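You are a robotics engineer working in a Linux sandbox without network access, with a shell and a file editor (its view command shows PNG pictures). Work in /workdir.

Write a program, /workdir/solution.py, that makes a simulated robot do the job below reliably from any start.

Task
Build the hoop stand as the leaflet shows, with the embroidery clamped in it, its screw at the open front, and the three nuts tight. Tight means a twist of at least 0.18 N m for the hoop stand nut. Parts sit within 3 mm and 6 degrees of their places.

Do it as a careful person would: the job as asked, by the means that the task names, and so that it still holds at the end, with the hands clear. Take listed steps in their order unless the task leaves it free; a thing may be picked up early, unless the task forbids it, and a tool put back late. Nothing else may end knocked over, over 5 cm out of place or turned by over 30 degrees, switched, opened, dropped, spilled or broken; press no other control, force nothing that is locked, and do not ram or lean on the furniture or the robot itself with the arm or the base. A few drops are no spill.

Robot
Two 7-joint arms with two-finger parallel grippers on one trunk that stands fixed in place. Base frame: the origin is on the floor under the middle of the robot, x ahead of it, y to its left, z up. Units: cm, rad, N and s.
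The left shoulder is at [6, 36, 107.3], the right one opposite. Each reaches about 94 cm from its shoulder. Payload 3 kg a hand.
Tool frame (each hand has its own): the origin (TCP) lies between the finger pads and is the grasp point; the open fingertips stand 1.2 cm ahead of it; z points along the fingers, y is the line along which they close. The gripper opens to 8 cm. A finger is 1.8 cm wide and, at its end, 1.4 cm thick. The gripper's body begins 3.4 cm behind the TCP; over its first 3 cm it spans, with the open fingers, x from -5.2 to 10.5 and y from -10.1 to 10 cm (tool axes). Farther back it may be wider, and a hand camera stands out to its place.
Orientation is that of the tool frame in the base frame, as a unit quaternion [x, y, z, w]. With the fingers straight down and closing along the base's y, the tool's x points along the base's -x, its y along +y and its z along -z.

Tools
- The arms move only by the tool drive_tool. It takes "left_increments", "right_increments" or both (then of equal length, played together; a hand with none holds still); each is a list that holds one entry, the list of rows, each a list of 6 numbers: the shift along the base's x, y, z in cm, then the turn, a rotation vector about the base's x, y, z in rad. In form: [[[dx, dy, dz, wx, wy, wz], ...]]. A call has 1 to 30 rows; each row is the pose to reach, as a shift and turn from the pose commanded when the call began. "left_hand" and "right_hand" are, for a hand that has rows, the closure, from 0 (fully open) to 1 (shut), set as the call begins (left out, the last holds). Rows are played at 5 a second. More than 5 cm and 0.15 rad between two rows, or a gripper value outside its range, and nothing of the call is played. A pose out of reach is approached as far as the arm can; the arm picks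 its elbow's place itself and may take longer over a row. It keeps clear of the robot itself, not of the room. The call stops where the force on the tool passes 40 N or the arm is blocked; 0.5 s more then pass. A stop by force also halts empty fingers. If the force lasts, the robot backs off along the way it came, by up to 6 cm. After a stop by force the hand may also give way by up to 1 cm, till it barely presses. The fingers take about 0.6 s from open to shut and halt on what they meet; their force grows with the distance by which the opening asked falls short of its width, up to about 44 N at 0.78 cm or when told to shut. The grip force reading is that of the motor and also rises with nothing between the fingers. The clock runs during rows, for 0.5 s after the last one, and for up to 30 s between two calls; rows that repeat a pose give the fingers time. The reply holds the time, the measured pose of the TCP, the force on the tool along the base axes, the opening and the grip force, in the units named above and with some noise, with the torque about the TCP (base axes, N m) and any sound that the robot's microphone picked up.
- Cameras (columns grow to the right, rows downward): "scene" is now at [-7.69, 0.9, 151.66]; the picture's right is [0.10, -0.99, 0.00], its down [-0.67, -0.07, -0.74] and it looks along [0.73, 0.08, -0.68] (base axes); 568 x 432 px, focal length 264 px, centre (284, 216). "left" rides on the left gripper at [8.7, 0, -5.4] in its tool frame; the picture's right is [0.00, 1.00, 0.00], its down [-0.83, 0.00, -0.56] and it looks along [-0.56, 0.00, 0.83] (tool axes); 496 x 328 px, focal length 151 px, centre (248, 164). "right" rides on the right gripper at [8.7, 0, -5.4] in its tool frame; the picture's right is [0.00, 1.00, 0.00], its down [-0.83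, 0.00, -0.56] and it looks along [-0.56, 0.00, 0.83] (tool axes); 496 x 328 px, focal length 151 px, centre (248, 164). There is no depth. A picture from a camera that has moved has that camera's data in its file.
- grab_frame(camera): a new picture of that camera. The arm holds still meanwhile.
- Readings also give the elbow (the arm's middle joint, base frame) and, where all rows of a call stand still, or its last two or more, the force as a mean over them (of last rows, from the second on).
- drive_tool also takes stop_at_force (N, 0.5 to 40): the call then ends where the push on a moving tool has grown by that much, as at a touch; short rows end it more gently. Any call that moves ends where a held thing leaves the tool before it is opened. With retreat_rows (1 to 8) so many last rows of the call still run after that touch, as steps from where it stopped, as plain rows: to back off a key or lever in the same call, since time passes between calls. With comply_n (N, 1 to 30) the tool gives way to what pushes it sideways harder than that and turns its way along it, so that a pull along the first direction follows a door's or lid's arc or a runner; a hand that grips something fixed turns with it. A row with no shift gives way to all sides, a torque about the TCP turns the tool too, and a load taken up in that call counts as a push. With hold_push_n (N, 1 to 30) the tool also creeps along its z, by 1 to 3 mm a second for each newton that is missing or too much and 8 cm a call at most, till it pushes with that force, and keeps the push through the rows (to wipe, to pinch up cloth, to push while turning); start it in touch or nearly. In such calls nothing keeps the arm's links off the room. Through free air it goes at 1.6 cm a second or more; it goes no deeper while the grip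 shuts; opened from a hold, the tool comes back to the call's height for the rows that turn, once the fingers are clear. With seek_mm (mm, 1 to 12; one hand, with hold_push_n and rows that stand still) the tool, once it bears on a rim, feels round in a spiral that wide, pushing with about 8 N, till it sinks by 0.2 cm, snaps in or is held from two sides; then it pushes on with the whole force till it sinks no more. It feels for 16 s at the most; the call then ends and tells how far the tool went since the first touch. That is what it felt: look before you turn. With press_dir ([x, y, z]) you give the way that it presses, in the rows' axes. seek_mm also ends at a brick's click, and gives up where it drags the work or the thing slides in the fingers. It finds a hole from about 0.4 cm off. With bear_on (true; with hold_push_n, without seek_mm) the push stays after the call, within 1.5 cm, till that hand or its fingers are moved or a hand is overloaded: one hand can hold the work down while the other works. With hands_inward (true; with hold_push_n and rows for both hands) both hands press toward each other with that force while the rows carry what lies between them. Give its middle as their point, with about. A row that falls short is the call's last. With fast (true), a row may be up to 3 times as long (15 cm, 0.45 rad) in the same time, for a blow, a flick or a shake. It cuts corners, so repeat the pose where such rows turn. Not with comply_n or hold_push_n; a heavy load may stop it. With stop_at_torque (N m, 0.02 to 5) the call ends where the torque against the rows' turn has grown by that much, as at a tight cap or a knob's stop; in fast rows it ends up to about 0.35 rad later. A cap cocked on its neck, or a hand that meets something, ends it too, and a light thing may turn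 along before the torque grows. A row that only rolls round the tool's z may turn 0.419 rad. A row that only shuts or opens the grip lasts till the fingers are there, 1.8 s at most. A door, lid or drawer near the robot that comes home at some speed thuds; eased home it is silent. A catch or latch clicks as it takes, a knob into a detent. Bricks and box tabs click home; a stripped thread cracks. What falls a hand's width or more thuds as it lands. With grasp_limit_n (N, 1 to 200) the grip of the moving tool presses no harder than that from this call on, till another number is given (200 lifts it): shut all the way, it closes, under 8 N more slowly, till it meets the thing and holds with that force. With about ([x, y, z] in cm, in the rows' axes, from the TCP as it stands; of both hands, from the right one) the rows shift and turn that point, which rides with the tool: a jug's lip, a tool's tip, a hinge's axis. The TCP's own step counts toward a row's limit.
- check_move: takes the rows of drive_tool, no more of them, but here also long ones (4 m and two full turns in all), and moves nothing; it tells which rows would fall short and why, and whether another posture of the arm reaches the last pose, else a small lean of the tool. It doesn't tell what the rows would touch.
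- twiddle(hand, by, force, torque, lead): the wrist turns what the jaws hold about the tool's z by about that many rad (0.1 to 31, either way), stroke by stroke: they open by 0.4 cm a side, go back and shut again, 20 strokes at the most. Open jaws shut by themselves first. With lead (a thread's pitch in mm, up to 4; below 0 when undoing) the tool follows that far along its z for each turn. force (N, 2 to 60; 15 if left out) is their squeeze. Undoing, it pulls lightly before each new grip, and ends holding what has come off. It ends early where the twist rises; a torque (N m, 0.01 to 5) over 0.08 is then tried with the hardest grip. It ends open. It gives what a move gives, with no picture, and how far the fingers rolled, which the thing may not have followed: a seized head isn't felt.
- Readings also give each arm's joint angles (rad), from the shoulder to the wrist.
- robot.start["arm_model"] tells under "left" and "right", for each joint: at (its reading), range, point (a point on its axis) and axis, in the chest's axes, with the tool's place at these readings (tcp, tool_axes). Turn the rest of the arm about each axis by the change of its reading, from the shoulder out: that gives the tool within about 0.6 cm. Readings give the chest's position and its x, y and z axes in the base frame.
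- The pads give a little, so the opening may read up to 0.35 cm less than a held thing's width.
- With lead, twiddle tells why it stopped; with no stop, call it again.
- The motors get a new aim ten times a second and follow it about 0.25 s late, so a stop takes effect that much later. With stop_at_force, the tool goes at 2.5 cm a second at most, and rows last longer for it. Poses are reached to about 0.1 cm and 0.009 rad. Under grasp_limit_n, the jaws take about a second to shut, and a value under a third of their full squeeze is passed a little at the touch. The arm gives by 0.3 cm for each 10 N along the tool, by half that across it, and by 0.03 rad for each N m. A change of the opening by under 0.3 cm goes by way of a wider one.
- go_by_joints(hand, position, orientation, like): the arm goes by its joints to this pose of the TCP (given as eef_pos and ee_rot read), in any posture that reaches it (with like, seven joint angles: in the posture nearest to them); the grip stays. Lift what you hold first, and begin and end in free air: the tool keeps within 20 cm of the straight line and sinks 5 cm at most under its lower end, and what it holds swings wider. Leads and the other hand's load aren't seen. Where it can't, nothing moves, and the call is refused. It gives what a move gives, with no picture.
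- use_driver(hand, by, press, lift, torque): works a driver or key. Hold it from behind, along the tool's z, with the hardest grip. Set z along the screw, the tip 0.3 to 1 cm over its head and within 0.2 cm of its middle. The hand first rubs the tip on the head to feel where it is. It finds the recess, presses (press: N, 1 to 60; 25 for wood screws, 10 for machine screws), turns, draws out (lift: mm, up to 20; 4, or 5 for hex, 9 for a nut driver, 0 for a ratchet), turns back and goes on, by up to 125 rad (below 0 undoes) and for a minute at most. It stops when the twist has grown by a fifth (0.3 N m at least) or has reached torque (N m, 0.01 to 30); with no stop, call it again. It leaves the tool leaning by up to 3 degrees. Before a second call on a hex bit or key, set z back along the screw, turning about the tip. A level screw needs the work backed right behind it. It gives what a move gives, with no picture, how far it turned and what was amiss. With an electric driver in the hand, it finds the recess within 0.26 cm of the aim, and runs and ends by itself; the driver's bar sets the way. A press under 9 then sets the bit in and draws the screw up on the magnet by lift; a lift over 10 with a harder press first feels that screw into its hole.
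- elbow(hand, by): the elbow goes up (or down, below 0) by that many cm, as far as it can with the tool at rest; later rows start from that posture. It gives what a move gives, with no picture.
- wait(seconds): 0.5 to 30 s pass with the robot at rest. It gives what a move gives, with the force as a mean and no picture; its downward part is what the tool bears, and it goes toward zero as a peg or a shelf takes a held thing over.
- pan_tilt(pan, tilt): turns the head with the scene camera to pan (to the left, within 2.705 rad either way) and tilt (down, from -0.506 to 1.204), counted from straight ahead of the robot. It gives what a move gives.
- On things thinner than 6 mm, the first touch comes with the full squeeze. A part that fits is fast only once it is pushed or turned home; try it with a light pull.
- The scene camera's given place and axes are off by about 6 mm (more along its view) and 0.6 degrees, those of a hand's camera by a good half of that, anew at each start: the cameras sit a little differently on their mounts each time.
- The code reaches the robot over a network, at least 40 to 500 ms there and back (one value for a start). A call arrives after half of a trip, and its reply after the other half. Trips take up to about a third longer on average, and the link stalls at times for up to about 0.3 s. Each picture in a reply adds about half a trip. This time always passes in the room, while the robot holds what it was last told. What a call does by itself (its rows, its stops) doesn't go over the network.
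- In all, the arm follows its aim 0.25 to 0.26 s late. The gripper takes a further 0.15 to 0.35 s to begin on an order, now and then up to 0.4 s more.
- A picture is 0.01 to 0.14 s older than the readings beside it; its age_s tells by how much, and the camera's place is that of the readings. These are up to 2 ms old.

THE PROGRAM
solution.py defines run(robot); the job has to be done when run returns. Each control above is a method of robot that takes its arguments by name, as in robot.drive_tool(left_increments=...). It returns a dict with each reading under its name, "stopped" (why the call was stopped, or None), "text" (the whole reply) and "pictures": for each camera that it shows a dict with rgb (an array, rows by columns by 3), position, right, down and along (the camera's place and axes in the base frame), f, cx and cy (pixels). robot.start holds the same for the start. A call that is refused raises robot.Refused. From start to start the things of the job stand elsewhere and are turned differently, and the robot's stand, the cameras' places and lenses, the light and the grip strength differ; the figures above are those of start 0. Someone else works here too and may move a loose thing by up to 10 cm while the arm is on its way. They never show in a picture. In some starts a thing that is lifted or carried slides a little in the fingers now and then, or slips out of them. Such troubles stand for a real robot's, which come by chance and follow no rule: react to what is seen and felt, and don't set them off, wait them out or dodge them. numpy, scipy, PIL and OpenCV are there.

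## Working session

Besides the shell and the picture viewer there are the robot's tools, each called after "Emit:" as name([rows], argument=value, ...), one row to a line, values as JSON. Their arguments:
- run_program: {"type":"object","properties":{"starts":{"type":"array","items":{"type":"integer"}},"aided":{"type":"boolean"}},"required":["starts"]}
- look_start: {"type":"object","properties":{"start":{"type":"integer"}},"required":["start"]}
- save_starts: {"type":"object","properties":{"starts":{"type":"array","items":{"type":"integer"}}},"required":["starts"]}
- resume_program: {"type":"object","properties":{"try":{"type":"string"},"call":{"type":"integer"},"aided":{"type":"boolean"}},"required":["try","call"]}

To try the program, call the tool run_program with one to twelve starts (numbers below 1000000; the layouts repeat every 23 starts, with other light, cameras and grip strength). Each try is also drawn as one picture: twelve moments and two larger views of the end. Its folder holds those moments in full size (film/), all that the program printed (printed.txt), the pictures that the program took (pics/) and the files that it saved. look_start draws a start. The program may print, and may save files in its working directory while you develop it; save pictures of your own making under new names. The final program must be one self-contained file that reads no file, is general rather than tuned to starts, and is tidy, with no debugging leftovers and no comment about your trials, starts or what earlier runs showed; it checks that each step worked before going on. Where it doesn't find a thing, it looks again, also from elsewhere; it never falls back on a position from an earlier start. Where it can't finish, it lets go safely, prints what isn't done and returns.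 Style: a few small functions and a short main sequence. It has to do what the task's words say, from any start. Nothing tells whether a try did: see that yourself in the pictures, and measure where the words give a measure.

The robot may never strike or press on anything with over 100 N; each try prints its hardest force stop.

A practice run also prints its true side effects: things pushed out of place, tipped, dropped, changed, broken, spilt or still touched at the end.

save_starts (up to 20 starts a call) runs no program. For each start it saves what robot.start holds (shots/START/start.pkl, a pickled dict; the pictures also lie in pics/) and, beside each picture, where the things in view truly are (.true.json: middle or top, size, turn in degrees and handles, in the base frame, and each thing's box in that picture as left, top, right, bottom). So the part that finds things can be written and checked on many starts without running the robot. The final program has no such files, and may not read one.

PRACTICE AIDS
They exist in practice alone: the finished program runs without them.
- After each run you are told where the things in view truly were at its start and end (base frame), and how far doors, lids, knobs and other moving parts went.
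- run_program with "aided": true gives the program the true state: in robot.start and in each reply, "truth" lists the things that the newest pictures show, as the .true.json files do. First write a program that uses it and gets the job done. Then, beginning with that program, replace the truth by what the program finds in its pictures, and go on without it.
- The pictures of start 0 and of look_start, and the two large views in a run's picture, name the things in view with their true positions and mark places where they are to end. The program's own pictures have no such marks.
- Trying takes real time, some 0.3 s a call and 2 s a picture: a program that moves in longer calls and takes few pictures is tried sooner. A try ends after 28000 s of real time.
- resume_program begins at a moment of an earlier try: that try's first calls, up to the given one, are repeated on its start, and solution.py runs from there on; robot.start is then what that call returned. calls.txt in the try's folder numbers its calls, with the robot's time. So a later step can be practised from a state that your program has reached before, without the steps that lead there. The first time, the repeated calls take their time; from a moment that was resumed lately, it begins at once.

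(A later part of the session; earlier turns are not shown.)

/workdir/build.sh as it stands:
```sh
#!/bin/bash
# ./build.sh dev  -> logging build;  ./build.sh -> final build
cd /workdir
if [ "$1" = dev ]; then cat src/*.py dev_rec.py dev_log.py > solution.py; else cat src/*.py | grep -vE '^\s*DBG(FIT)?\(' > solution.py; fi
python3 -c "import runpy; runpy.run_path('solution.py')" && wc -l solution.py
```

```bash
cd /workdir && cat t7.py dv.py rec.py; ls shots/0 shots/0/pics; cat shots/0/pics/*scene*.true.json | head -c 3500
```

```text
# offline planning check on the true layouts
import dv,json
from dv import *
from multiprocessing import Pool
class FR:
    def wait(s,seconds):
        r={'stopped':None}
        for n,y in (('left',36),('right',-36)): r.update({n+'_eef_pos':[54,y,104],n+'_ee_rot':[0,1,0,0],n+'_width':8,n+'_ft_force':[0,0,0],n+'_wrist_torque':[0,0,0],n+'_elbow':[0,0,0]})
        return r
def layout(s):
    T={}
    for c in ['scene','left','right']:
        for t in json.load(open(f'shots/{s}/pics/000_{c}.true.json'))['things']: T[(t['name'],tuple(t['centre']))]=t
    T=list(T.values()); things=[Thing(BOARD,trueboard([dict(truth=T)]))]
    for kind in KINDS:
        for t in T:
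            if NAMES[kind.name] in t['name']:
                y=np.radians(t['yaw']+90); c=np.array(t['centre'],float); c[:2]+=np.array([np.cos(y),np.sin(y)])*{'seat ring':-.95,'hoop':.6}.get(kind.name,0)
                th=Thing(kind,pose(*c,y,np.pi/2*(t['tilt']>45))@pose(z=-kind.height/2)); th.pose=rested(th); things.append(th)
    return things
class J(Job):
    def take(s,part,arm,where,grasp):
        t=grasp_at(part.kind,where,grasp); arm.load=part; arm.hold=inv(t)@where; s.things.remove(part); c=arm.coordinates(t); s.out.append('%s:%s%.0f/%.0f'%(part.kind.name[:3],arm.name[0].upper(),-c[4]/.15,np.degrees(c[3])))
    def set_down(s,arm,spot): arm.load.pose=plan_put(arm,spot,s.things); s.things.append(arm.load); arm.load=None; s.out.append('>(%.0f,%.0f)'%tuple(spot[:2,3]))
    def build_in(s,arm,slot):
        g=plan_put(arm,s.base.pose@slot,s.things); t=g@inv(arm.hold); e=ease_at_part(arm,t[None],arm.load.kind,g,s.things)[0]
        s.out[-1]+='>%.0f'%np.degrees(arm.coordinates(t)[3])+('!%.2f'%e if e<.4 else ''); arm.load.pose=g; arm.load.slot=inv(s.base.pose)@g; s.things.append(arm.load); arm.load=None
    def slide_base(s,shift,grips):
        s.out.append('slide%s %s'%(shift[:2],[tuple(a.coordinates(s.base.pose@g)[3:5].round(1).tolist()) for a,g in zip(s.arms,grips)])); s.base.pose=pose(*shift)@s.base.pose; s.follow_base()
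    def tighten(s,nut): a,t,f,l=plan_strokes(s.arms,nut,s.things); s.tight.append(nut); s.out.append('T%s%.0f/%.1f'%(a.name[0].upper(),t/.15,f-l))
def one(n):
    dv.DBG=lambda *a:0
    j=J(FR()); j.out=[]; j.things=layout(n); j.base=[t for t in j.things if t.kind is BASE][0]; t=time.time()
    try:
        while j.next_step(): pass
    except Setback as e: j.out.append('FAIL '+str(e))
    return '%d (%d things, %.0fs) '%(n,len(j.things),time.time()-t)+' '.join(j.out)
if __name__=='__main__':
    for r in Pool(2).imap(one,eval('np.r_[%s]'%sys.argv[1]).tolist()): print(r,flush=True)
import sys,time,os,pickle
from rec import *
np.set_printoptions(suppress=True,precision=3,linewidth=170)
def DBG(*a): print(*a)
for f in sorted(glob.glob('/workdir/src/*.py')): exec(compile(open(f).read(),f,'exec'))
SUR=['19:%d'%s for s in [92, 96, 98, 99, 104, 106, 107, 108, 109, 111, 113, 114]]+['18:100']
def handpose(s):
    T=pose(*s['last'][s['cam']+'_eef_pos']); T[:3,:3]=Rotation.from_quat(s['last'][s['cam']+'_ee_rot']).as_matrix(); return T
def mkview(s,mount=np.eye(4)): return View(s['pic'],handpose(s),s['last'][s['cam']+'_width'],mount)
def alltruth(S):
    T={}
    for s in S:
        for t in s['truth']:
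            if not any(k[0]==t['name'] and norm(np.array(k[1])-t['centre'])<.5 for k in T): T[(t['name'],tuple(t['centre']))]=t
    return list(T.values())
def trueboard(S):
    T=alltruth(S); p=np.mean([t['centre'] for t in T if 'pin' in t['name']],0); l=np.mean([t['centre'] for t in T if 'leg' in t['name']],0)
    return pose(p[0],p[1],75,heading(l-p)-np.pi/2)@pose(10.5,21.2,0)
def mounts(n,S):
    f=folder(n)+'/mounts.pkl'
    if not os.path.exists(f):
        pickle.dump({c:calibrate([mkview(s) for s in S if s['cam']==c],trueboard(S)) for c in ('left','right')},open(f,'wb'))
    return pickle.load(open(f,'rb'))
def views(n):
    S=load(n); M=mounts(n,S); return S,[mkview(s,M[s['cam']]) for s in S]
FITS=[]
def DBGFIT(l): FITS[:]=[l]
def drawfit(k=0,size=300,l=None):
    l=l or FITS[0]; view,points,normals,found,worth,_=l['seen'][k]
    px=view.pixels(moved(l['trials'][0],points)); c=(px.min(0)+px.max(0))/2; h=(px.max(0)-px.min(0)).max()/2+6; z=size/2/h
    A=np.array([[-z,0,size/2+z*c[0]],[0,-z,size/2+z*c[1]]]); im=cv2.warpAffine(view.rgb,A,(size,size),flags=cv2.INTER_CUBIC).clip(0,255).astype(np.uint8)
    for p,q,w in zip(px@A[:,:2].T+A[:,2],found@A[:,:2].T+A[:,2],worth):
        cv2.line(im,tuple(p.round().astype(int)),tuple(q.round().astype(int)) if w>.2 else tuple(p.round().astype(int)),(0,255,255) if w>.5 else (255,0,0))
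    return im
NAMES={'base':'stand base','pin':'pin','purple reel':'purple','blue reel':'blue','leg':'leg','seat ring':'ring','hoop':'beaded','disc':'disc','nut':'stand nut'}

def err(kind,P,T):
    """error of pose P against nearest truth: dx,dy,dz,dyaw(deg),dtilt"""
    best=None
    for t in T:
        if NAMES[kind.name] not in t['name']: continue
        y=np.radians(t['yaw']+90); c=np.array(t['centre'],float)
        c[:2]+=np.array([np.cos(y),np.sin(y)])*{'seat ring':-.95,'hoop':.6}.get(kind.name,0)
        d=moved(P,np.array([[0,0,kind.height/2]]))[0]-c
        e=np.r_[d,np.degrees(wrapped(heading(P[:2,0])-y,2*np.pi/kind.folds)) if kind.folds else 0,np.degrees(np.arccos(min(1,P[2,2])))-t['tilt']]
        if best is None or norm(d)<norm(best[:3]): best=e
    return best if best is not None else np.full(5,99.)
import pickle,sys,glob
import numpy as np
from PIL import Image, ImageDraw
def folder(n): return glob.glob('/workdir/runs/%03d_start%s'%(int(str(n).split(':')[0]),(str(n).split(':')+['*'])[1]))[0]
def load(n):
    out=[]
    with open(folder(n)+'/rec.pkl','rb') as f:
        while True:
            try: out.append(pickle.load(f))
            except EOFError: return out
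def sheet(ims,nc=4,name='/workdir/pics/a.png',labels=None):
    ims=[Image.fromarray(i) if isinstance(i,np.ndarray) else i for i in ims]
    w,h=max(i.size[0] for i in ims),max(i.size[1] for i in ims); nc=min(nc,len(ims))
    M=Image.new('RGB',(w*nc,h*((len(ims)+nc-1)//nc))); d=ImageDraw.Draw(M)
    for i,im in enumerate(ims):
        M.paste(im,(w*(i%nc),h*(i//nc)))
        if labels: d.text((w*(i%nc)+2,h*(i//nc)+2),str(labels[i]),fill='yellow')
    M.save(name)
if __name__=='__main__':
    S=load(sys.argv[1]); ks=eval('np.r_[%s]'%sys.argv[2]); z=float(sys.argv[3]) if len(sys.argv)>3 else 1; nc=int(sys.argv[4]) if len(sys.argv)>4 else 3
    sheet([Image.fromarray(S[k]['pic']['rgb']).rotate(180).resize((int(496*z),int(328*z)),Image.LANCZOS) for k in ks],nc,labels=[f"{k} n{S[k]['n']} {S[k]['cam']} {S[k]['tag']}" for k in ks])
shots/0:
pics
start.pkl

shots/0/pics:
000_left.json
000_left.png
000_left.true.json
000_right.json
000_right.png
000_right.true.json
000_scene.json
000_scene.png
000_scene.true.json
{"time_s": 0.0, "things": [{"name": "hoop stand base", "centre": [83.2, 2.8, 76.0], "size": [22.0, 17.8, 2.0], "yaw": -90.0, "tilt": 0, "foot_top_z": [75.0, 77.0], "box": [272, 187, 324, 218]}, {"name": "walnut leg", "centre": [64.8, 36.2, 81.6], "size": [2.0, 2.0, 13.3], "yaw": -90.0, "tilt": 0, "foot_top_z": [75.0, 88.3], "box": [207, 202, 217, 227]}, {"name": "walnut leg", "centre": [64.8, 31.2, 81.6], "size": [2.0, 2.0, 13.3], "yaw": -90.0, "tilt": 0, "foot_top_z": [75.0, 88.3], "box": [220, 209, 229, 228]}, {"name": "walnut leg", "centre": [64.9, 26.2, 81.6], "size": [2.0, 2.0, 13.3], "yaw": -90.0, "tilt": 0, "foot_top_z": [75.0, 88.3], "box": [233, 204, 241, 229]}, {"name": "hoop seat ring", "centre": [80.3, 36.1, 76.2], "size": [17.3, 17.7, 2.3], "yaw": 80.0, "tilt":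 0, "foot_top_z": [75.0, 77.3], "box": [207, 194, 247, 216]}, {"name": "beaded embroidery hoop", "centre": [81.8, -22.2, 75.7], "size": [15.2, 16.4, 1.4], "yaw": -90.0, "tilt": 0, "foot_top_z": [75.0, 76.4], "box": [338, 195, 374, 222]}, {"name": "walnut clamp disc", "centre": [64.9, 19.5, 76.0], "size": [3.6, 3.6, 0.9], "yaw": -90.0, "tilt": 0, "foot_top_z": [75.6, 76.5], "box": [250, 225, 259, 232]}, {"name": "walnut clamp disc", "centre": [64.9, 12.9, 76.0], "size": [3.6, 3.6, 0.9], "yaw": -90.0, "tilt": 0, "foot_top_z": [75.6, 76.5], "box": [267, 226, 276, 233]}, {"name": "walnut clamp disc", "centre": [65.0, 6.3, 76.0], "size": [3.6, 3.6, 0.9], "yaw": -90.0, "tilt": 0, "foot_top_z": [75.6, 76.5], "box": [283, 227, 292, 235]}, {"name": "brass spool pin", "centre": [65.1, -16.5, 78.1], "size": [0.6, 0.6, 6.2], "yaw": -90.0, "tilt": 0, "foot_top_z": [75.0, 81.2]}, {"name": "purple nylon reel", "centre": [62.9, -25.9, 76.9], "size": [2.8, 2.7, 3.8], "yaw": 176.0, "tilt": 0, "foot_top_z": [75.0, 78.8], "box": [367, 233, 376, 245]}, {"name": "brass spool pin", "centre": [65.1, -20.5, 78.1], "size": [0.6, 0.6, 6.2], "yaw": -90.0, "tilt": 0, "foot_top_z": [75.0, 81.2]}, {"name": "blue nylon reel", "centre": [69.0, -19.5, 76.9], "size": [2.8, 2.7, 3.8], "yaw": 101.0, "tilt": 0, "foot_top_z": [75.0, 78.8], "box": [349, 221, 358, 232]}, {"name": "hoop stand nut", "centre": [65.0, -0.1, 75.7], "size": [2.6, 2.6, 1.4], "yaw": -90.0, "tilt": 0, "foot_top_z": [75.0, 76.4], "box": [301, 229, 307, 235]}, {"name": "hoop stand nut", "centre": [65.0, -5.7, 75.7], "size": [2.6, 2.6, 1.4], "yaw": -90.0, "tilt": 0, "foot_top_z": [75.0, 76.4], "box": [315, 230, 322, 236]}, {"name": "hoop stand nut", "centre": [63.2, -13.2, 75.7], "size": [2.6, 2.6, 1.4], "yaw": -124.0, "tilt": 0, "foot_top_z":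 [75.0, 76.4], "box": [334, 235, 341, 241]}]}
```

View /workdir/start0/pics/000_scene.png

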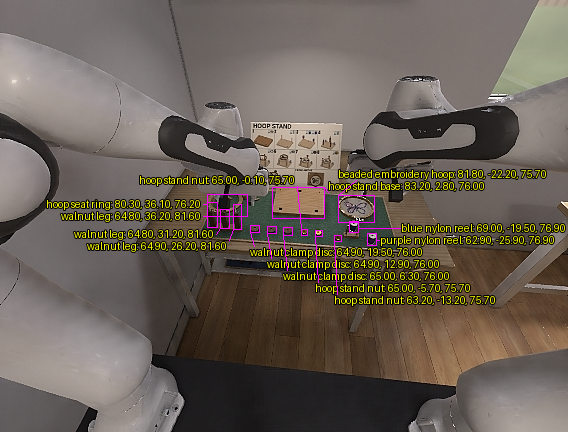

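```bash
cd /workdir && export OMP_NUM_THREADS=1 && ./build.sh dev && time python3 -W ignore t7.py 0:23
```

```text
1283 solution.py
0 (17 things, 9s) slide[-6.5  1. ] [(-0.0, 0.0), (1.6, 0.0)] pin:R3/0>15 pin:L2/-30>-15 pur:L4/-49>-75 blu:R3/11>15 leg:L3/45>-45 leg:L2/-0>-0 leg:L-2/-0>0 sea:L-0/20>-30 hoo:R-0/60>60 dis:L3/-0>-0 dis:L1/-45>-120 FAIL no disc is in sight and within reach
1 (17 things, 15s) blu:R-0/14 >(71,-27) slide[-6.5  2. ] [(0.0, -0.1), (1.6, 0.2)] pin:L4/-45>-0 pin:R2/0>15 pur:R-5/-54>210 blu:R2/15>15 leg:R3/30>30 leg:R2/30>30 leg:L2/-30>-30 sea:L1/-15>-15 hoo:R-0/60>60 dis:R3/0>0 dis:L-0/-45>-60 FAIL no disc is in sight and within reach
2 (17 things, 10s) slide[-6.5  2. ] [(-0.0, 0.0), (1.6, 0.2)] pin:R3/0>15 pin:L2/-45>-15 pur:L-4/-223>-150 blu:R3/170>15 leg:L3/45>-45 leg:L2/-0>0 leg:L-2/0>0 sea:L-0/0>0 hoo:R-0/60>60 dis:L3/0>0 dis:L1/-45>-120 FAIL no disc is in sight and within reach
3 (17 things, 10s) slide[-6.5  2. ] [(0.0, -0.1), (1.6, 0.2)] pin:L4/-30>-0 pin:R2/0>15 pur:L3/-43>-15 blu:R2/-7>15 leg:R3/30>30 leg:R2/30>30 leg:L2/-30>-30 sea:L1/-15>-15 hoo:R-0/60>60 dis:R3/0>0 dis:L-0/-45>-60 FAIL no disc is in sight and within reach
4 (17 things, 13s) pur:R-0/32 >(71,-17) slide[-6.5  2. ] [(-0.0, 0.0), (1.6, 0.2)] pin:R3/0>15 pin:L2/-45>-15 pur:L3/-45>0 blu:R3/-0>15 leg:L3/45>-45 leg:L2/-0>0 leg:L-2/0>0 sea:L-0/-7>-15 hoo:R-0/17>195 dis:L3/0>0 dis:L1/-45>-120 FAIL no disc is in sight and within reach
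5 (17 things, 10s) slide[-6.5  2. ] [(-0.0, 0.0), (1.6, 0.2)] pin:R3/0>15 pin:L2/-45>-15 pur:L2/-31>-15 blu:R3/-42>15 leg:L3/45>-45 leg:L2/-0>0 leg:L-2/0>0 sea:L-0/0>0 hoo:R-0/60>60 dis:L3/0>0 dis:L1/-45>-120 FAIL no disc is in sight and within reach
6 (17 things, 13s) blu:R-0/23 >(71,-17) slide[-6.5  2. ] [(-0.0, 0.0), (1.6, 0.2)] pin:R3/0>15 pin:L2/-45>-15 pur:R-0/3 >(74,-12) pur:L3/-30>0 blu:R3/15>15 leg:L3/45>-45 leg:L2/-0>0 leg:L-2/0>0 sea:L-0/-5>-15 hoo:R-0/60>60 dis:L3/0>0 dis:L1/-45>-120 FAIL no disc is in sight and within reach
7 (17 things, 16s) nut:R-0/30 >(62,-14) slide[-3.5 -0.5] [(-1.7, -0.1), (1.4, 0.1)] pin:R4/-45>22 pin:R1/0>7 pur:R-4/1>187 blu:R1/60>7 leg:R2/30>22 leg:R2/45>37 leg:L2/-15>-23 sea:L-0/-105>-83 hoo:R-0/60>52 dis:R2/-30>-8 dis:L-0/-45>-68 FAIL no disc is in sight and within reach
8 (17 things, 20s) slide[-2. -1.] [(-1.6, 0.2), (-0.1, 0.0)] pin:L-7/-180>-168!0.26 pin:R4/45>12 pur:R-6/113 >(76,16) pur:L-6/-108>-168!0.07 blu:R-5/-100>27 leg:R5/30>27 leg:L2/-0>-3 leg:L3/-30>-33 sea:L-0/66>57 hoo:R-0/-60>-63 dis:R4/-15>12 dis:L2/-30>-63 dis:L2/-30>-33 nut:R4/0>27 nut:R2/45>27 FAIL no nut is in sight and within reach
9 (17 things, 3s) slide[-6.5 -2. ] [(-1.6, 0.2), (0.0, 0.0)] pin:L3/-45>-15 pin:R2/15>15 pur:L3/-19>-15 blu:R2/35>15 leg:R3/30>30 leg:L2/0>0 leg:L2/-30>-30 sea:L-0/-1>-90 hoo:R-0/61>60 dis:R4/15>0 dis:L2/-30>-60 dis:R2/-30>60 nut:R4/8>15 nut:L4/0>-15 nut:R2/45>15 TR0/2.6 TL0/2.6 TR3/1.3
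10 (17 things, 11s) slide[-6.5 -2. ] [(-1.6, 0.2), (0.0, 0.0)] pin:L3/-45>-15 pin:R2/15>15 pur:R-5/-103>210 blu:R2/20>15 leg:R3/30>30 leg:L2/0>0 leg:L2/-30>-30 sea:L-0/-3>0 hoo:R-0/60>60 dis:R4/0>0 dis:L2/-30>-60 dis:R2/-30>60 nut:R4/0>15 nut:R1/26>30 FAIL no nut is in sight and within reach
11 (17 things, 18s) blu:R-0/13 >(62,-21) slide[-6.5 -2. ] [(-1.6, 0.2), (0.0, -0.1)] pin:R3/0>30 pin:L2/-45>-15 pur:R-0/-84 >(71,-11) pur:L2/-30>-15 blu:R4/-45>30 leg:L3/45>-45 leg:L2/0>-0 leg:L-2/0>0 sea:L-0/-27>-0 hoo:R1/-0>0 dis:L4/15>0 dis:L1/-75>-120 dis:L-1/-45>-60 nut:L4/-0>-15 nut:R2/45>30 FAIL no nut is in sight and within reach
12 (17 things, 5s) pin:L-0/-30>-25 pin:L-0/-45>-10 pur:R1/24>35 blu:R3/99 >(62,-16) blu:L1/-55>-10 leg:L3/60>-40 leg:L2/0>-10 leg:L2/-0>-10 sea:L-0/10>-55 hoo:R-0/52 >(78,-7) hoo:L1/-85>-25 dis:L2/-30>-10 dis:L2/-30>-40 dis:L-1/-45>-10 nut:L3/-0>-25 nut:L2/-15>-10 nut:L-0/-60>-10 TL0/2.6 TL3/1.8 TL3/1.3
13 (17 things, 33s) pur:R-0/20 >(62,-21) blu:R2/66 >(84,-16) slide[-6.5 -2. ] [(-1.6, 0.2), (0.0, -0.1)] pin:R3/0>30 pin:L2/-45>-15 pur:L2/-45>-15 blu:R3/0>30 leg:L3/45>-45 leg:L2/0>-0 leg:L-2/0>0 sea:L-0/25>-60 hoo:R1/-0>0 dis:L4/15>0 dis:L1/-75>-120 dis:L-1/-45>-60 nut:L4/-0>-15 nut:R2/45>30 FAIL no nut is in sight and within reach
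14 (17 things, 16s) pur:R-0/7 >(76,-27) slide[-6.5  2. ] [(0.0, -0.3), (1.6, 0.2)] pin:R-0/15 >(66,-8) pin:L-7/-135>-165!0.03 pin:R4/-30>15 FAIL no purple reel is in sight and within reach
15 (17 things, 15s) slide[-6.5  1. ] [(0.0, -0.1), (3.2, 0.4)] pin:L4/-59>-14!0.16 pin:L3/-29>-14 pur:L-4/-216>-149 blu:R1/32 >(76,-3) blu:L-5/-149>-194!0.37 leg:L3/76>-14 leg:L2/1>1 leg:L2/1>1 sea:L1/5>1 hoo:R3/1>1 dis:L3/-29>1 dis:R-7/181>151 dis:L-1/-44>-59 nut:L4/16>-14 nut:R3/31>31 nut:L-0/-74>-14 TL0/2.6 TL0/2.6 TL4/1.6
16 (17 things, 11s) slide[-6.5  2. ] [(-0.0, 0.0), (1.6, 0.2)] pin:R3/0>15 pin:L3/-75>-15 pur:L3/-77>0 blu:R-5/-99>30 leg:L3/45>-45 leg:L2/-0>0 leg:L-2/0>0 sea:L-0/-15>-15 hoo:R-0/60>60 dis:L3/0>0 dis:L1/-45>-120 FAIL no disc is in sight and within reach
17 (17 things, 11s) slide[-6.5  2. ] [(-0.0, 0.0), (1.6, 0.2)] pin:R3/0>15 pin:L2/-45>-15 pur:L2/-52>-15 blu:R3/14>15 leg:L3/45>-45 leg:L2/-0>0 leg:L-2/0>0 sea:L-0/0>-15 hoo:R-0/60>60 dis:L3/0>0 dis:L1/-45>-120 FAIL no disc is in sight and within reach
18 (17 things, 10s) slide[-6.5  2. ] [(-0.0, 0.0), (1.6, 0.2)] pin:R3/0>15 pin:L3/-75>-15 pur:L-6/-176>-135 blu:R3/11>15 leg:L3/45>-45 leg:L2/-0>0 leg:L-2/0>0 sea:L-0/-4>-75 hoo:R-0/60>60 dis:L3/0>0 dis:L1/-45>-120 FAIL no disc is in sight and within reach
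19 (17 things, 14s) slide[-6.5  2. ] [(0.0, -0.1), (1.6, 0.2)] pin:R-5/45>210 pin:R2/0>15 pur:R-5/-3>210 blu:R2/24>15 leg:R3/30>30 leg:R2/30>30 leg:L2/-30>-30 sea:L1/-13>-0 hoo:R-0/60>60 dis:R3/0>0 dis:L-0/-45>-60 FAIL no disc is in sight and within reach
20 (17 things, 11s) slide[-6.5  2. ] [(-0.0, 0.0), (1.6, 0.2)] pin:R3/0>15 pin:L2/-45>-15 pur:R-0/9 >(72,-12) pur:L2/-30>-15 blu:R3/-22>15 leg:L3/45>-45 leg:L2/-0>0 leg:L-2/0>0 sea:L-0/44>-15 hoo:R-0/60>60 dis:L3/0>0 dis:L1/-45>-120 FAIL no disc is in sight and within reach
21 (17 things, 21s) FAIL no pin is in sight and within reach
22 (17 things, 11s) slide[-6.5  1. ] [(0.0, -0.1), (1.6, 0.0)] pin:R3/0>15 pin:L2/-45>-15 pur:L2/-69>-15 blu:R3/26>15 leg:L3/45>-45 leg:L2/-0>0 leg:L-2/0>0 sea:L-0/0>0 hoo:R-0/60>60 dis:L3/0>0 dis:L1/-45>-120 FAIL no disc is in sight and within reach
real	2m37.664s
user	5m3.122s
sys	0m0.811s
```

Emit:
run_program(starts=[5], aided=true)

```text
start 5: the program ran to its end; ended at 885 s after 369 calls; force stops 0; side effects: hst clamp is still touched; picture: runs/020_start5/film.png
truly, at the start (base frame, cm): hoop stand base middle [83.7, 2.5, 76.0], turned -90.0 degrees; walnut leg middle [65.5, 36.0, 81.6], turned -90.0 degrees; walnut leg middle [65.5, 31.0, 81.6], turned -90.0 degrees; walnut leg middle [65.5, 26.0, 81.6], turned -90.0 degrees; hoop seat ring middle [81.5, 28.0, 77.0], turned -90.0 degrees; beaded embroidery hoop middle [82.2, -22.5, 75.7], turned -90.0 degrees; walnut clamp disc middle [65.5, 19.3, 76.0], turned -90.0 degrees; walnut clamp disc middle [65.5, 12.7, 76.0], turned -90.0 degrees; walnut clamp disc middle [65.5, 6.1, 76.0], turned -90.0 degrees; brass spool pin middle [65.5, -16.7, 78.1], turned -90.0 degrees; purple nylon reel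 middle [61.3, -17.8, 76.9], turned 74.0 degrees; brass spool pin middle [65.5, -20.7, 78.1], turned -90.0 degrees; blue nylon reel middle [59.8, -34.1, 76.9], turned -27.0 degrees; hoop stand nut middle [65.5, -0.3, 75.7], turned -90.0 degrees; hoop stand nut middle [65.5, -5.9, 75.7], turned -90.0 degrees; hoop stand nut middle [65.5, -11.5, 75.7], turned -90.0 degrees
truly, at the end (base frame, cm): hoop stand base middle [77.6, 5.4, 76.0], turned -91.0 degrees; walnut leg middle [71.2, 13.2, 82.3], turned -91.0 degrees; walnut leg middle [70.9, -2.1, 82.3], turned -93.0 degrees; walnut leg middle [84.3, 5.2, 82.3], turned 179.0 degrees; hoop seat ring middle [76.4, 5.4, 86.2], turned -92.0 degrees; beaded embroidery hoop middle [74.8, 5.3, 86.6], turned -91.0 degrees; walnut clamp disc middle [65.5, 19.3, 76.0], turned -90.0 degrees; walnut clamp disc middle [53.6, 35.9, 103.2], turned -91.0 degrees; walnut clamp disc middle [65.5, 6.1, 76.0], turned -90.0 degrees; blue nylon reel middle [83.9, -3.7, 78.9], turned -57.0 degrees; hoop stand nut middle [65.5, -0.3, 75.7], turned -90.0 degrees; hoop stand nut middle [65.5, -5.9, 75.7], turned -90.0 degrees; hoop stand nut middle [65.5, -11.5, 75.7], turned -90.0 degrees
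Trying again: the base is not where it was
Trying again: the base is not in sight
Trying again: the base is not in sight
Trying again: the base is not in sight
Trying again: the base is not in sight
Trying again: the base is not in sight
```

```bash
cd /workdir && grep -v guess runs/020_start5/log.txt | cut -c1-190 | head -150
```

```text
  20    40s p8 cal 559 0.0172 [-0.02  0.27  0.49  0.   -0.   -0.  ]
  36    80s p15 cal 965 0.0132 [-0.55  0.05  0.26 -0.01  0.    0.  ]
  36    80s p15 track base [83.62 2.52 75.00] moved 0.01 sup 0.96  err(-0.08 0.02 0.00 y0 t0)
  36    80s p15 track hoop [82.70 -22.47 75.01] moved 0.02 sup 0.84  err(-0.10 0.03 0.01 y0 t0)
  36    80s p15 track seat ring [80.45 27.99 75.77] moved 0.00 sup 0.85  err(-0.11 -0.02 -0.06 y0 t0)
  36    80s p15 track leg [65.49 25.96 75.00] moved 0.01 sup 0.82  err(-0.01 -0.04 0.02 y-1 t0)
  36    80s p15 track leg [65.49 35.95 75.00] moved 0.01 sup 0.78  err(-0.01 -0.05 0.03 y1 t0)
  36    80s p15 track leg [65.49 30.97 75.00] moved 0.03 sup 0.79  err(-0.01 -0.03 0.02 y2 t0)
  36    80s p15 track purple reel [61.23 -17.81 75.00] moved 0.09 sup 0.74  err(-0.07 -0.01 -0.00 y0 t0)
  36    80s p15 track blue reel [59.73 -34.04 75.00] moved 0.23 sup 0.71  err(-0.07 0.06 -0.00 y0 t0)
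  36    80s p15 track pin [65.43 -20.68 75.00] moved 0.01 sup 0.83  err(-0.07 0.02 0.00 y0 t0)
  36    80s p15 track pin [65.43 -16.69 75.00] moved 0.02 sup 0.80  err(-0.07 0.01 0.00 y0 t0)
  36    80s p15 track disc [65.48 19.29 75.60] moved 0.00 sup 0.82  err(-0.02 -0.01 0.04 y0 t0)
  36    80s p15 track disc [65.49 6.13 75.60] moved 0.00 sup 0.77  err(-0.01 0.03 0.04 y0 t0)
  36    80s p15 track disc [65.47 12.71 75.60] moved 0.00 sup 0.70  err(-0.03 0.01 0.04 y0 t0)
  36    80s p15 track nut [65.42 -11.50 75.00] moved 0.01 sup 0.75  err(-0.08 -0.00 -0.02 y0 t0)
  36    80s p15 track nut [65.42 -0.28 75.00] moved 0.01 sup 0.69  err(-0.08 0.02 -0.02 y0 t0)
  36    80s p15 track nut [65.43 -5.87 75.00] moved 0.01 sup 0.65  err(-0.07 0.03 -0.02 y0 t0)
  36    80s p15 things 17 boar [75.9  2.5 75. ]; base [83.6  2.5 75. ]; hoop [ 82.7 -22.5  75. ]; seat [80.4 28.  75.8]; leg [65.5 26.  75. ]; leg [65.5 36.  75. ]; leg [65.5 31.  75. ]; pur
  36    80s p15 slide 86.02011028815515 86.02011028815515 [-6.5  2.   0. ]
  44   118s p16 track base [83.70 2.49 74.99] moved 0.09 sup 0.86  err(-0.00 -0.01 -0.01 y0 t0)
  46   123s p17 track base [83.61 2.50 74.99] moved 0.09 sup 0.94  err(-0.09 0.00 -0.01 y0 t0)
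  52   142s p19 track base [77.51 5.08 74.98] moved 0.70 sup 0.96  err(-0.09 -0.02 -0.02 y0 t0)
  52   142s p19 track base [77.51 5.08 74.98] moved 0.01 sup 0.96  err(-0.09 -0.02 -0.02 y0 t0)
  52   142s p19 slide 84.58362399678275 84.58362399678275 None
  52   142s p19 step pin [6.70 -9.00 0.50] -----------
  52   142s p19 plan right [65.43 -16.69 80.20 -0.52 -0.60 0.00] [84.25 -3.89 80.67 0.27 -0.60 0.00] 1.79
  56   155s p20 track pin [65.34 -16.70 75.00] moved 0.09 sup 0.72  err(-0.16 0.00 -0.00 y0 t0)
  56   155s p20 track pin [65.43 -16.71 75.00] moved 0.02 sup 0.80  err(-0.07 -0.01 -0.00 y0 t0)
  63   168s p20 held gripped pin w 0.53 err(-0.06 -0.00 -0.00 y0 t0) elbow [ 25. -18. 126.]
  64   171s p20 held lifted pin w 0.53 err(-0.07 -0.01 -0.05 y0 t0) elbow [ 21. -19. 131.]
  66   175s p21 hold pin sup 0.74 -> 0.85 shift [-0.04 0.00 -0.01] rot [-0.01 -1.33 0.00] old err(-0.08 -0.01 -0.06 y0 t0) new err(-0.01 0.01 -0.03 y0 t2)
  66   175s p21 track base [77.60 5.07 74.98] moved 0.09 sup 0.81  err(-0.00 -0.03 -0.02 y0 t0)
  71   182s p21 over pin [0.02 -0.02 1.76] f [ 0.2 -0.3 -0.3] w 0.53 TRUE-rel(-0.00 0.00 1.70 y-0 t1)
  72 STOP stopped in row 14 (right hand): the force on the tool changed by as much as was asked; the commanded pose now lies on the row's li
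  73   187s p21 down pin [-0.01 0.07 0.10] f [ 0.6  0.4 -0.5] w 0.53 TRUE-rel(-0.00 0.00 0.10 y-0 t1)
  76   192s p22 track base [77.56 5.08 74.98] moved 0.04 sup 0.86  err(-0.04 -0.02 -0.02 y0 t0)
  76   192s p22 track pin [84.40 -3.79 75.48] moved 0.09 sup 0.72  err(0.10 0.11 -0.02 y0 t0)
  76   192s p22 placed pin seen [0.09 0.10 -0.00] TRUE-rel(-0.00 0.00 -0.00 y-0 t-0)
  76   192s p22 step pin [6.70 9.00 0.50] -----------
  76   192s p22 plan left [65.43 -20.68 80.11 -0.79 -0.30 0.00] [84.22 14.11 80.60 -0.26 -0.30 0.00] 1.90
  81   209s p23 track pin [65.51 -20.78 75.00] moved 0.12 sup 0.78  err(0.01 -0.08 0.00 y0 t0)
  81   209s p23 track pin [65.47 -20.73 75.00] moved 0.07 sup 0.43  err(-0.03 -0.03 0.00 y0 t0)
  88   222s p23 held gripped pin w 0.53 err(-0.02 0.07 -0.01 y0 t-1) elbow [ 33.  18. 113.]
  89   225s p23 held lifted pin w 0.53 err(-0.05 -0.01 -0.06 y0 t-1) elbow [ 32.  19. 118.]
  91   230s p24 hold pin sup 0.66 -> 0.81 shift [-0.03 -0.02 -0.01] rot [0.07 -1.41 -0.02] old err(-0.08 0.00 -0.02 y0 t0) new err(-0.01 -0.03 -0.00 y0 t1)
  91   230s p24 track base [77.55 5.07 74.98] moved 0.02 sup 0.92  err(-0.05 -0.03 -0.02 y0 t0)
  96   237s p24 over pin [0.02 0.01 1.82] f [-0.1  0.6  0.7] w 0.53 TRUE-rel(-0.10 -0.00 1.80 y-0 t1)
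  97 STOP stopped in row 15 (left hand): the force on the tool changed by as much as was asked; the commanded pose now lies on the row's lin
  98   242s p24 down pin [0.07 -0.02 0.06] f [-0.3  0.1  1. ] w 0.53 TRUE-rel(0.00 -0.00 0.10 y-0 t1)
 101   248s p25 track base [77.55 5.04 74.98] moved 0.03 sup 0.95  err(-0.05 -0.06 -0.02 y0 t0)
 101   248s p25 track pin [83.95 14.11 75.48] moved 0.35 sup 0.82  err(-0.25 0.01 -0.02 y0 t0)
 101   248s p25 placed pin seen [-0.26 0.04 0.00] TRUE-rel(-0.10 -0.00 -0.00 y-0 t-0)
 101   248s p25 step purple reel [6.70 9.00 2.00] -----------
 101   248s p25 plan left [61.23 -17.81 77.61 -0.52 -0.30 -0.00] [84.21 14.07 79.59 -0.26 -0.30 0.00] 1.88
 103   254s p26 track purple reel [61.20 -17.80 75.00] moved 0.04 sup 0.71  err(-0.10 0.00 -0.00 y0 t0)
 110   266s p26 held gripped purple reel w 2.43 err(-0.02 0.06 0.03 y0 t0) elbow [ 31.  18. 117.]
 111   270s p26 held lifted purple reel w 2.43 err(-0.07 0.00 0.06 y0 t0) elbow [ 30.  19. 122.]
 114   276s p27 hold purple reel sup 0.28 -> 0.52 shift [-0.14 -0.01 0.08] rot [0.02 -3.71 -0.00] old err(-0.09 0.03 -0.01 y0 t0) new err(0.10 -0.03 -0.04 y0 t4)
 114   276s p27 track base [77.55 5.05 74.98] moved 0.01 sup 0.95  err(-0.05 -0.05 -0.02 y0 t0)
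 119   283s p27 over purple reel [-0.02 -0.09 4.96] f [ 0.5 -0.6  0.3] w 2.42 TRUE-rel(-0.20 -0.10 5.00 y-0 t4)
 120 STOP stopped in row 5 (left hand): the force on the tool changed by as much as was asked; the commanded pose now lies on the row's line
 121   286s p27 down purple reel [-0.05 -0.11 4.78] f [-0.2  0.5  0.6] w 2.42 TRUE-rel(-0.30 -0.10 4.80 y-0 t4)
 123   288s p28 hold purple reel sup 0.55 -> 0.59 shift [-0.05 -0.01 0.05] rot [0.02 1.02 -0.00] old err(0.19 -0.07 0.00 y0 t-4) new err(0.24 -0.09 -0.03 y0 t-3)
 123   288s p28 track base [77.57 5.04 74.98] moved 0.02 sup 0.95  err(-0.03 -0.06 -0.02 y0 t0)
 128   295s p28 over purple reel [-0.05 0.00 5.04] f [-0.4  0.9 -0.3] w 2.42 TRUE-rel(-0.20 -0.00 5.00 y-0 t4)
 129 STOP stopped in row 5 (left hand): the force on the tool changed by as much as was asked; the commanded pose now lies on the row's line
 130   298s p28 down purple reel [0.03 0.00 4.78] f [ 0.8  0.8 -0.5] w 2.42 TRUE-rel(-0.20 -0.00 4.80 y-0 t4)
 131   320s p28 down purple reel [0.04 0.01 0.04] f [ 3.9 -1.5  5.8] w 2.39 TRUE-rel(-0.10 -0.10 -0.00 y-0 t1)
 134   326s p29 track base [77.50 5.14 74.98] moved 0.13 sup 0.92  err(0.00 -0.06 -0.02 y-0 t0)
 134   326s p29 track purple reel [84.18 13.98 76.98] moved 0.13 sup 0.60  err(0.08 -0.12 -0.02 y0 t0)
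 134   326s p29 placed purple reel seen [-0.09 -0.10 -0.00] TRUE-rel(-0.10 -0.10 -0.00 y-0 t-0)
 134   326s p29 step blue reel [6.70 -9.00 2.00] -----------
 134   326s p29 plan right [59.73 -34.04 77.70 1.05 -0.60 0.00] [84.13 -3.91 79.68 0.52 -0.60 0.00] 1.79
 139   340s p30 track blue reel [59.92 -33.78 75.00] moved 0.32 sup 0.57  err(0.12 0.32 -0.00 y0 t0)
 142   348s p30 held gripped blue reel w 2.49 err(0.20 0.32 0.01 y0 t0) elbow [ 29. -36. 131.]
 143   352s p30 held lifted blue reel w 2.49 err(0.19 0.29 -0.01 y0 t0) elbow [ 25. -36. 134.]
 146   358s p31 hold blue reel sup 0.53 -> 0.44 shift [0.19 -0.00 -0.29] rot [0.02 3.96 -0.01] old err(0.25 0.19 0.06 y0 t-1) new err(-0.07 -0.00 0.20 y0 t3)
 146   358s p31 track base [77.53 5.21 74.98] moved 0.07 sup 0.85  err(0.03 0.01 -0.02 y-1 t0)
 148   362s p31 over blue reel [-0.00 -0.01 4.98] f [ 0.  -0.2 -0.8] w 2.49 TRUE-rel(-0.40 -0.20 5.00 y-0 t-0)
 150 STOP stopped in row 6 (right hand): the force on the tool changed by as much as was asked; the commanded pose now lies on the row's lin
 151   370s p31 down blue reel [0.05 0.02 1.67] f [ 1.9  0.8 -1.7] w 2.49 TRUE-rel(-0.30 -0.20 1.70 y-0 t-0)
 153   373s p32 hold blue reel sup 0.47 -> 0.52 shift [-0.03 -0.00 -0.09] rot [-0.01 0.69 0.00] old err(0.30 0.13 0.02 y0 t0) new err(0.27 0.11 0.10 y0 t1)
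 153   373s p32 track base [77.55 5.21 74.98] moved 0.02 sup 0.79  err(0.05 0.01 -0.02 y0 t0)
 158   380s p32 over blue reel [-0.03 0.07 5.00] f [0.2 0.5 0.5] w 2.49 TRUE-rel(-0.24 -0.08 5.00 y-0 t-0)
 159 STOP stopped in row 5 (right hand): the force on the tool changed by as much as was asked; the commanded pose now lies on the row's lin
 160   383s p32 down blue reel [0.07 0.04 4.75] f [ 0.1 -0.3 -0.9] w 2.49 TRUE-rel(-0.14 -0.08 4.70 y-0 t-0)
 161   403s p32 down blue reel [0.02 0.31 0.01] f [ 6.2 -1.   6.9] w 2.49 TRUE-rel(-0.34 0.02 -0.00 y-0 t1)
 164   409s p33 track base [77.63 5.42 74.99] moved 0.23 sup 0.83  err(0.03 0.02 -0.01 y-0 t0)
 164   409s p33 track blue reel [84.32 -3.49 76.98] moved 0.17 sup 0.64  err(0.42 0.21 -0.02 y0 t0)
 164   409s p33 placed blue reel seen [0.22 0.25 -0.00] TRUE-rel(-0.24 0.02 -0.00 y-0 t-0)
 164   409s p33 step leg [6.73 0.00 0.70] -----------
 164   409s p33 plan left [65.49 25.96 86.17 0.77 -0.45 0.00] [84.36 5.25 86.86 -0.81 -0.45 0.00] 1.82
 168   422s p34 track leg [65.51 25.99 75.00] moved 0.03 sup 0.82  err(0.01 -0.01 0.02 y-1 t0)
 168   422s p34 track leg [65.49 25.96 75.00] moved 0.00 sup 0.82  err(-0.01 -0.04 0.02 y-1 t0)
 174   434s p34 held gripped leg w 0.48 err(0.02 -0.01 0.02 y-0 t0) elbow [ 27.  35. 133.]
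 175   438s p34 held lifted leg w 0.48 err(0.04 0.01 0.00 y-0 t0) elbow [ 23.  35. 135.]
 177   442s p35 hold leg sup 0.70 -> 0.77 shift [-0.06 -0.04 0.05] rot [0.20 -0.07 -0.09] old err(0.04 0.00 -0.05 y-0 t-1) new err(0.06 -0.09 -0.07 y-0 t-1)
 177   442s p35 track base [77.50 5.33 74.99] moved 0.16 sup 0.94  err(-0.10 -0.07 -0.01 y-0 t0)
 182   450s p35 over leg [0.05 -0.11 1.60] f [-0.1  0.1 -0.3] w 0.48 TRUE-rel(-0.03 -0.18 1.58 y0 t-0)
 183 STOP stopped in row 12 (left hand): the force on the tool changed by as much as was asked; the commanded pose now lies on the row's lin
 184   454s p35 down leg [0.08 -0.05 0.04] f [0.1 0.3 0.4] w 0.48 TRUE-rel(-0.03 -0.08 -0.03 y0 t-0)
 187   459s p36 track base [77.53 5.34 74.99] moved 0.03 sup 0.94  err(-0.07 -0.06 -0.01 y-0 t0)
 187   459s p36 track leg [84.26 5.09 75.68] moved 0.06 sup 0.85  err(-0.04 -0.11 0.01 y0 t0)
 187   459s p36 placed leg seen [-0.00 -0.08 -0.00] TRUE-rel(-0.03 -0.08 -0.03 y0 t-0)
 187   459s p36 step leg [-6.47 -7.62 0.70] -----------
 187   459s p36 plan left [65.49 30.97 86.11 0.04 -0.30 0.00] [70.87 -2.12 86.80 -0.03 -0.30 -0.00] 1.89
 189   464s p37 track leg [65.50 30.97 75.00] moved 0.01 sup 0.80  err(-0.00 -0.03 0.02 y1 t0)
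 189   464s p37 track leg [65.49 30.97 75.00] moved 0.00 sup 0.78  err(-0.01 -0.03 0.02 y2 t0)
 196   478s p37 held gripped leg w 0.49 err(-0.01 -0.04 0.02 y2 t0) elbow [ 26.  42. 132.]
 197   481s p37 held lifted leg w 0.49 err(0.04 -0.00 -0.01 y2 t0) elbow [ 22.  41. 135.]
 199   486s p38 hold leg sup 0.81 -> 0.83 shift [-0.09 -0.01 0.05] rot [0.04 -0.32 -0.02] old err(0.02 0.03 -0.03 y2 t0) new err(0.15 0.01 -0.04 y2 t0)
 199   486s p38 track base [77.53 5.35 74.99] moved 0.02 sup 0.96  err(-0.07 -0.05 -0.01 y-0 t0)
 200   488s p38 over leg [-0.00 -0.00 1.64] f [ 0.9  0.3 -0.6] w 0.49 TRUE-rel(-0.10 0.01 1.58 y-2 t-0)
 201 STOP stopped in row 13 (left hand): the force on the tool changed by as much as was asked; the commanded pose now lies on the row's lin
 202   493s p38 down leg [0.03 0.01 0.04] f [0.2 0.3 0.6] w 0.49 TRUE-rel(-0.10 0.01 -0.03 y-2 t-0)
 205   498s p39 track base [77.53 5.34 75.00] moved 0.02 sup 0.95  err(-0.07 -0.06 -0.00 y-0 t0)
 205   498s p39 track leg [70.90 -2.16 75.69] moved 0.06 sup 0.85  err(0.00 -0.06 0.02 y0 t0)
 205   498s p39 placed leg seen [0.03 -0.04 -0.01] TRUE-rel(-0.10 0.01 -0.03 y-2 t-0)
 205   498s p39 step leg [-6.47 7.62 0.70] -----------
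 205   498s p39 plan left [65.49 35.95 86.11 -0.25 -0.30 0.00] [71.25 13.12 86.81 -0.29 -0.30 -0.00] 1.90
 207   503s p40 track leg [65.54 35.96 75.00] moved 0.05 sup 0.82  err(0.04 -0.04 0.02 y0 t0)
 207   503s p40 track leg [65.50 35.96 75.00] moved 0.01 sup 0.79  err(-0.00 -0.04 0.03 y0 t0)
 214   517s p40 held gripped leg w 0.45 err(0.00 -0.04 0.02 y1 t0) elbow [ 25.  47. 132.]
 215   520s p40 held lifted leg w 0.45 err(0.05 0.02 -0.02 y1 t0) elbow [ 21.  46. 135.]
 217   524s p41 hold leg sup 0.62 -> 0.75 shift [-0.06 -0.03 0.04] rot [0.19 -0.16 -0.03] old err(0.02 -0.00 0.02 y0 t0) new err(0.09 -0.07 -0.01 y0 t0)
 217   524s p41 track base [77.54 5.38 74.99] moved 0.04 sup 0.94  err(-0.06 -0.02 -0.01 y-0 t0)
 222   532s p41 over leg [-0.04 -0.10 1.59] f [ 0.2 -0.1 -0.5] w 0.45 TRUE-rel(-0.16 0.07 1.67 y-1 t-0)
 223 STOP stopped in row 13 (left hand): the force on the tool changed by as much as was asked; the commanded pose now lies on the row's lin
 224   536s p41 down leg [-0.04 -0.02 -0.02] f [ 1.2  1.  -0.2] w 0.45 TRUE-rel(-0.06 0.07 -0.03 y-0 t-0)
 227   541s p42 track base [77.53 5.40 74.99] moved 0.02 sup 0.94  err(-0.07 0.00 -0.01 y-0 t0)
 227   541s p42 track leg [71.20 13.17 75.69] moved 0.04 sup 0.82  err(0.00 -0.03 0.02 y-4 t0)
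 227   541s p42 placed leg seen [-0.04 -0.00 -0.00] TRUE-rel(-0.06 0.07 -0.03 y-0 t-0)
 227   541s p42 step seat ring [-2.07 0.00 10.00] -----------
 227   541s p42 plan left [80.43 35.13 77.15 0.00 -0.00 0.00] [75.63 12.60 86.34 -0.02 0.00 0.00] 1.99
 229   547s p43 track seat ring [80.44 27.98 75.76] moved 0.01 sup 0.79  err(-0.11 -0.03 -0.06 y0 t0)
 236   559s p43 held gripped seat ring w 1.66 err(-0.12 0.01 -0.06 y0 t0) elbow [ 37.  42. 115.]
 237   563s p43 held lifted seat ring w 1.68 err(-0.13 -0.11 0.04 y0 t0) elbow [ 36.  43. 118.]
 239   567s p44 hold seat ring sup 0.50 -> 0.53 shift [-0.04 -0.03 0.09] rot [0.02 0.26 -0.17] old err(-0.13 -0.05 -0.02 y1 t0) new err(-0.07 -0.08 -0.10 y1 t0)
 239   567s p44 track base [77.50 5.38 74.99] moved 0.03 sup 0.79  err(-0.10 -0.02 -0.01 y-0 t0)
 244   574s p44 over seat ring [-0.06 -0.09 4.28] f [ 0.  -0.4 -0.7] w 1.68 TRUE-rel(-0.18 -0.00 4.33 y-1 t1)
 246 STOP stopped in row 16 (left hand): the force on the tool changed by as much as was asked; the commanded pose now lies on the row's lin
 247   584s p44 down seat ring [-0.05 -0.09 -0.08] f [ 0.  -0.1  0.6] w 1.68 TRUE-rel(-0.08 -0.10 0.03 y-1 t-0)
 250   589s p45 track base [77.47 5.40 74.99] moved 0.03 sup 0.94  err(-0.13 -0.00 -0.01 y-0 t0)
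 250   589s p45 track seat ring [75.38 5.40 84.91] moved 0.11 sup 0.62  err(-0.08 -0.04 -0.12 y1 t0)
 250   589s p45 placed seat ring seen [-0.03 -0.04 -0.09] TRUE-rel(-0.08 -0.00 0.03 y-1 t-0)
 250   589s p45 step hoop [-2.07 0.00 10.97] -----------
 250   589s p45 plan right [84.60 -29.44 76.73 0.27 -0.15 -0.00] [77.13 -1.57 87.69 0.24 -0.15 0.00] 1.94
 254   602s p46 track hoop [82.74 -22.51 75.02] moved 0.05 sup 0.64  err(-0.06 -0.01 0.02 y-0 t0)
 261   615s p46 held gripped hoop w 0.69 err(0.11 0.08 0.04 y-1 t0) elbow [ 37. -27. 112.]
```

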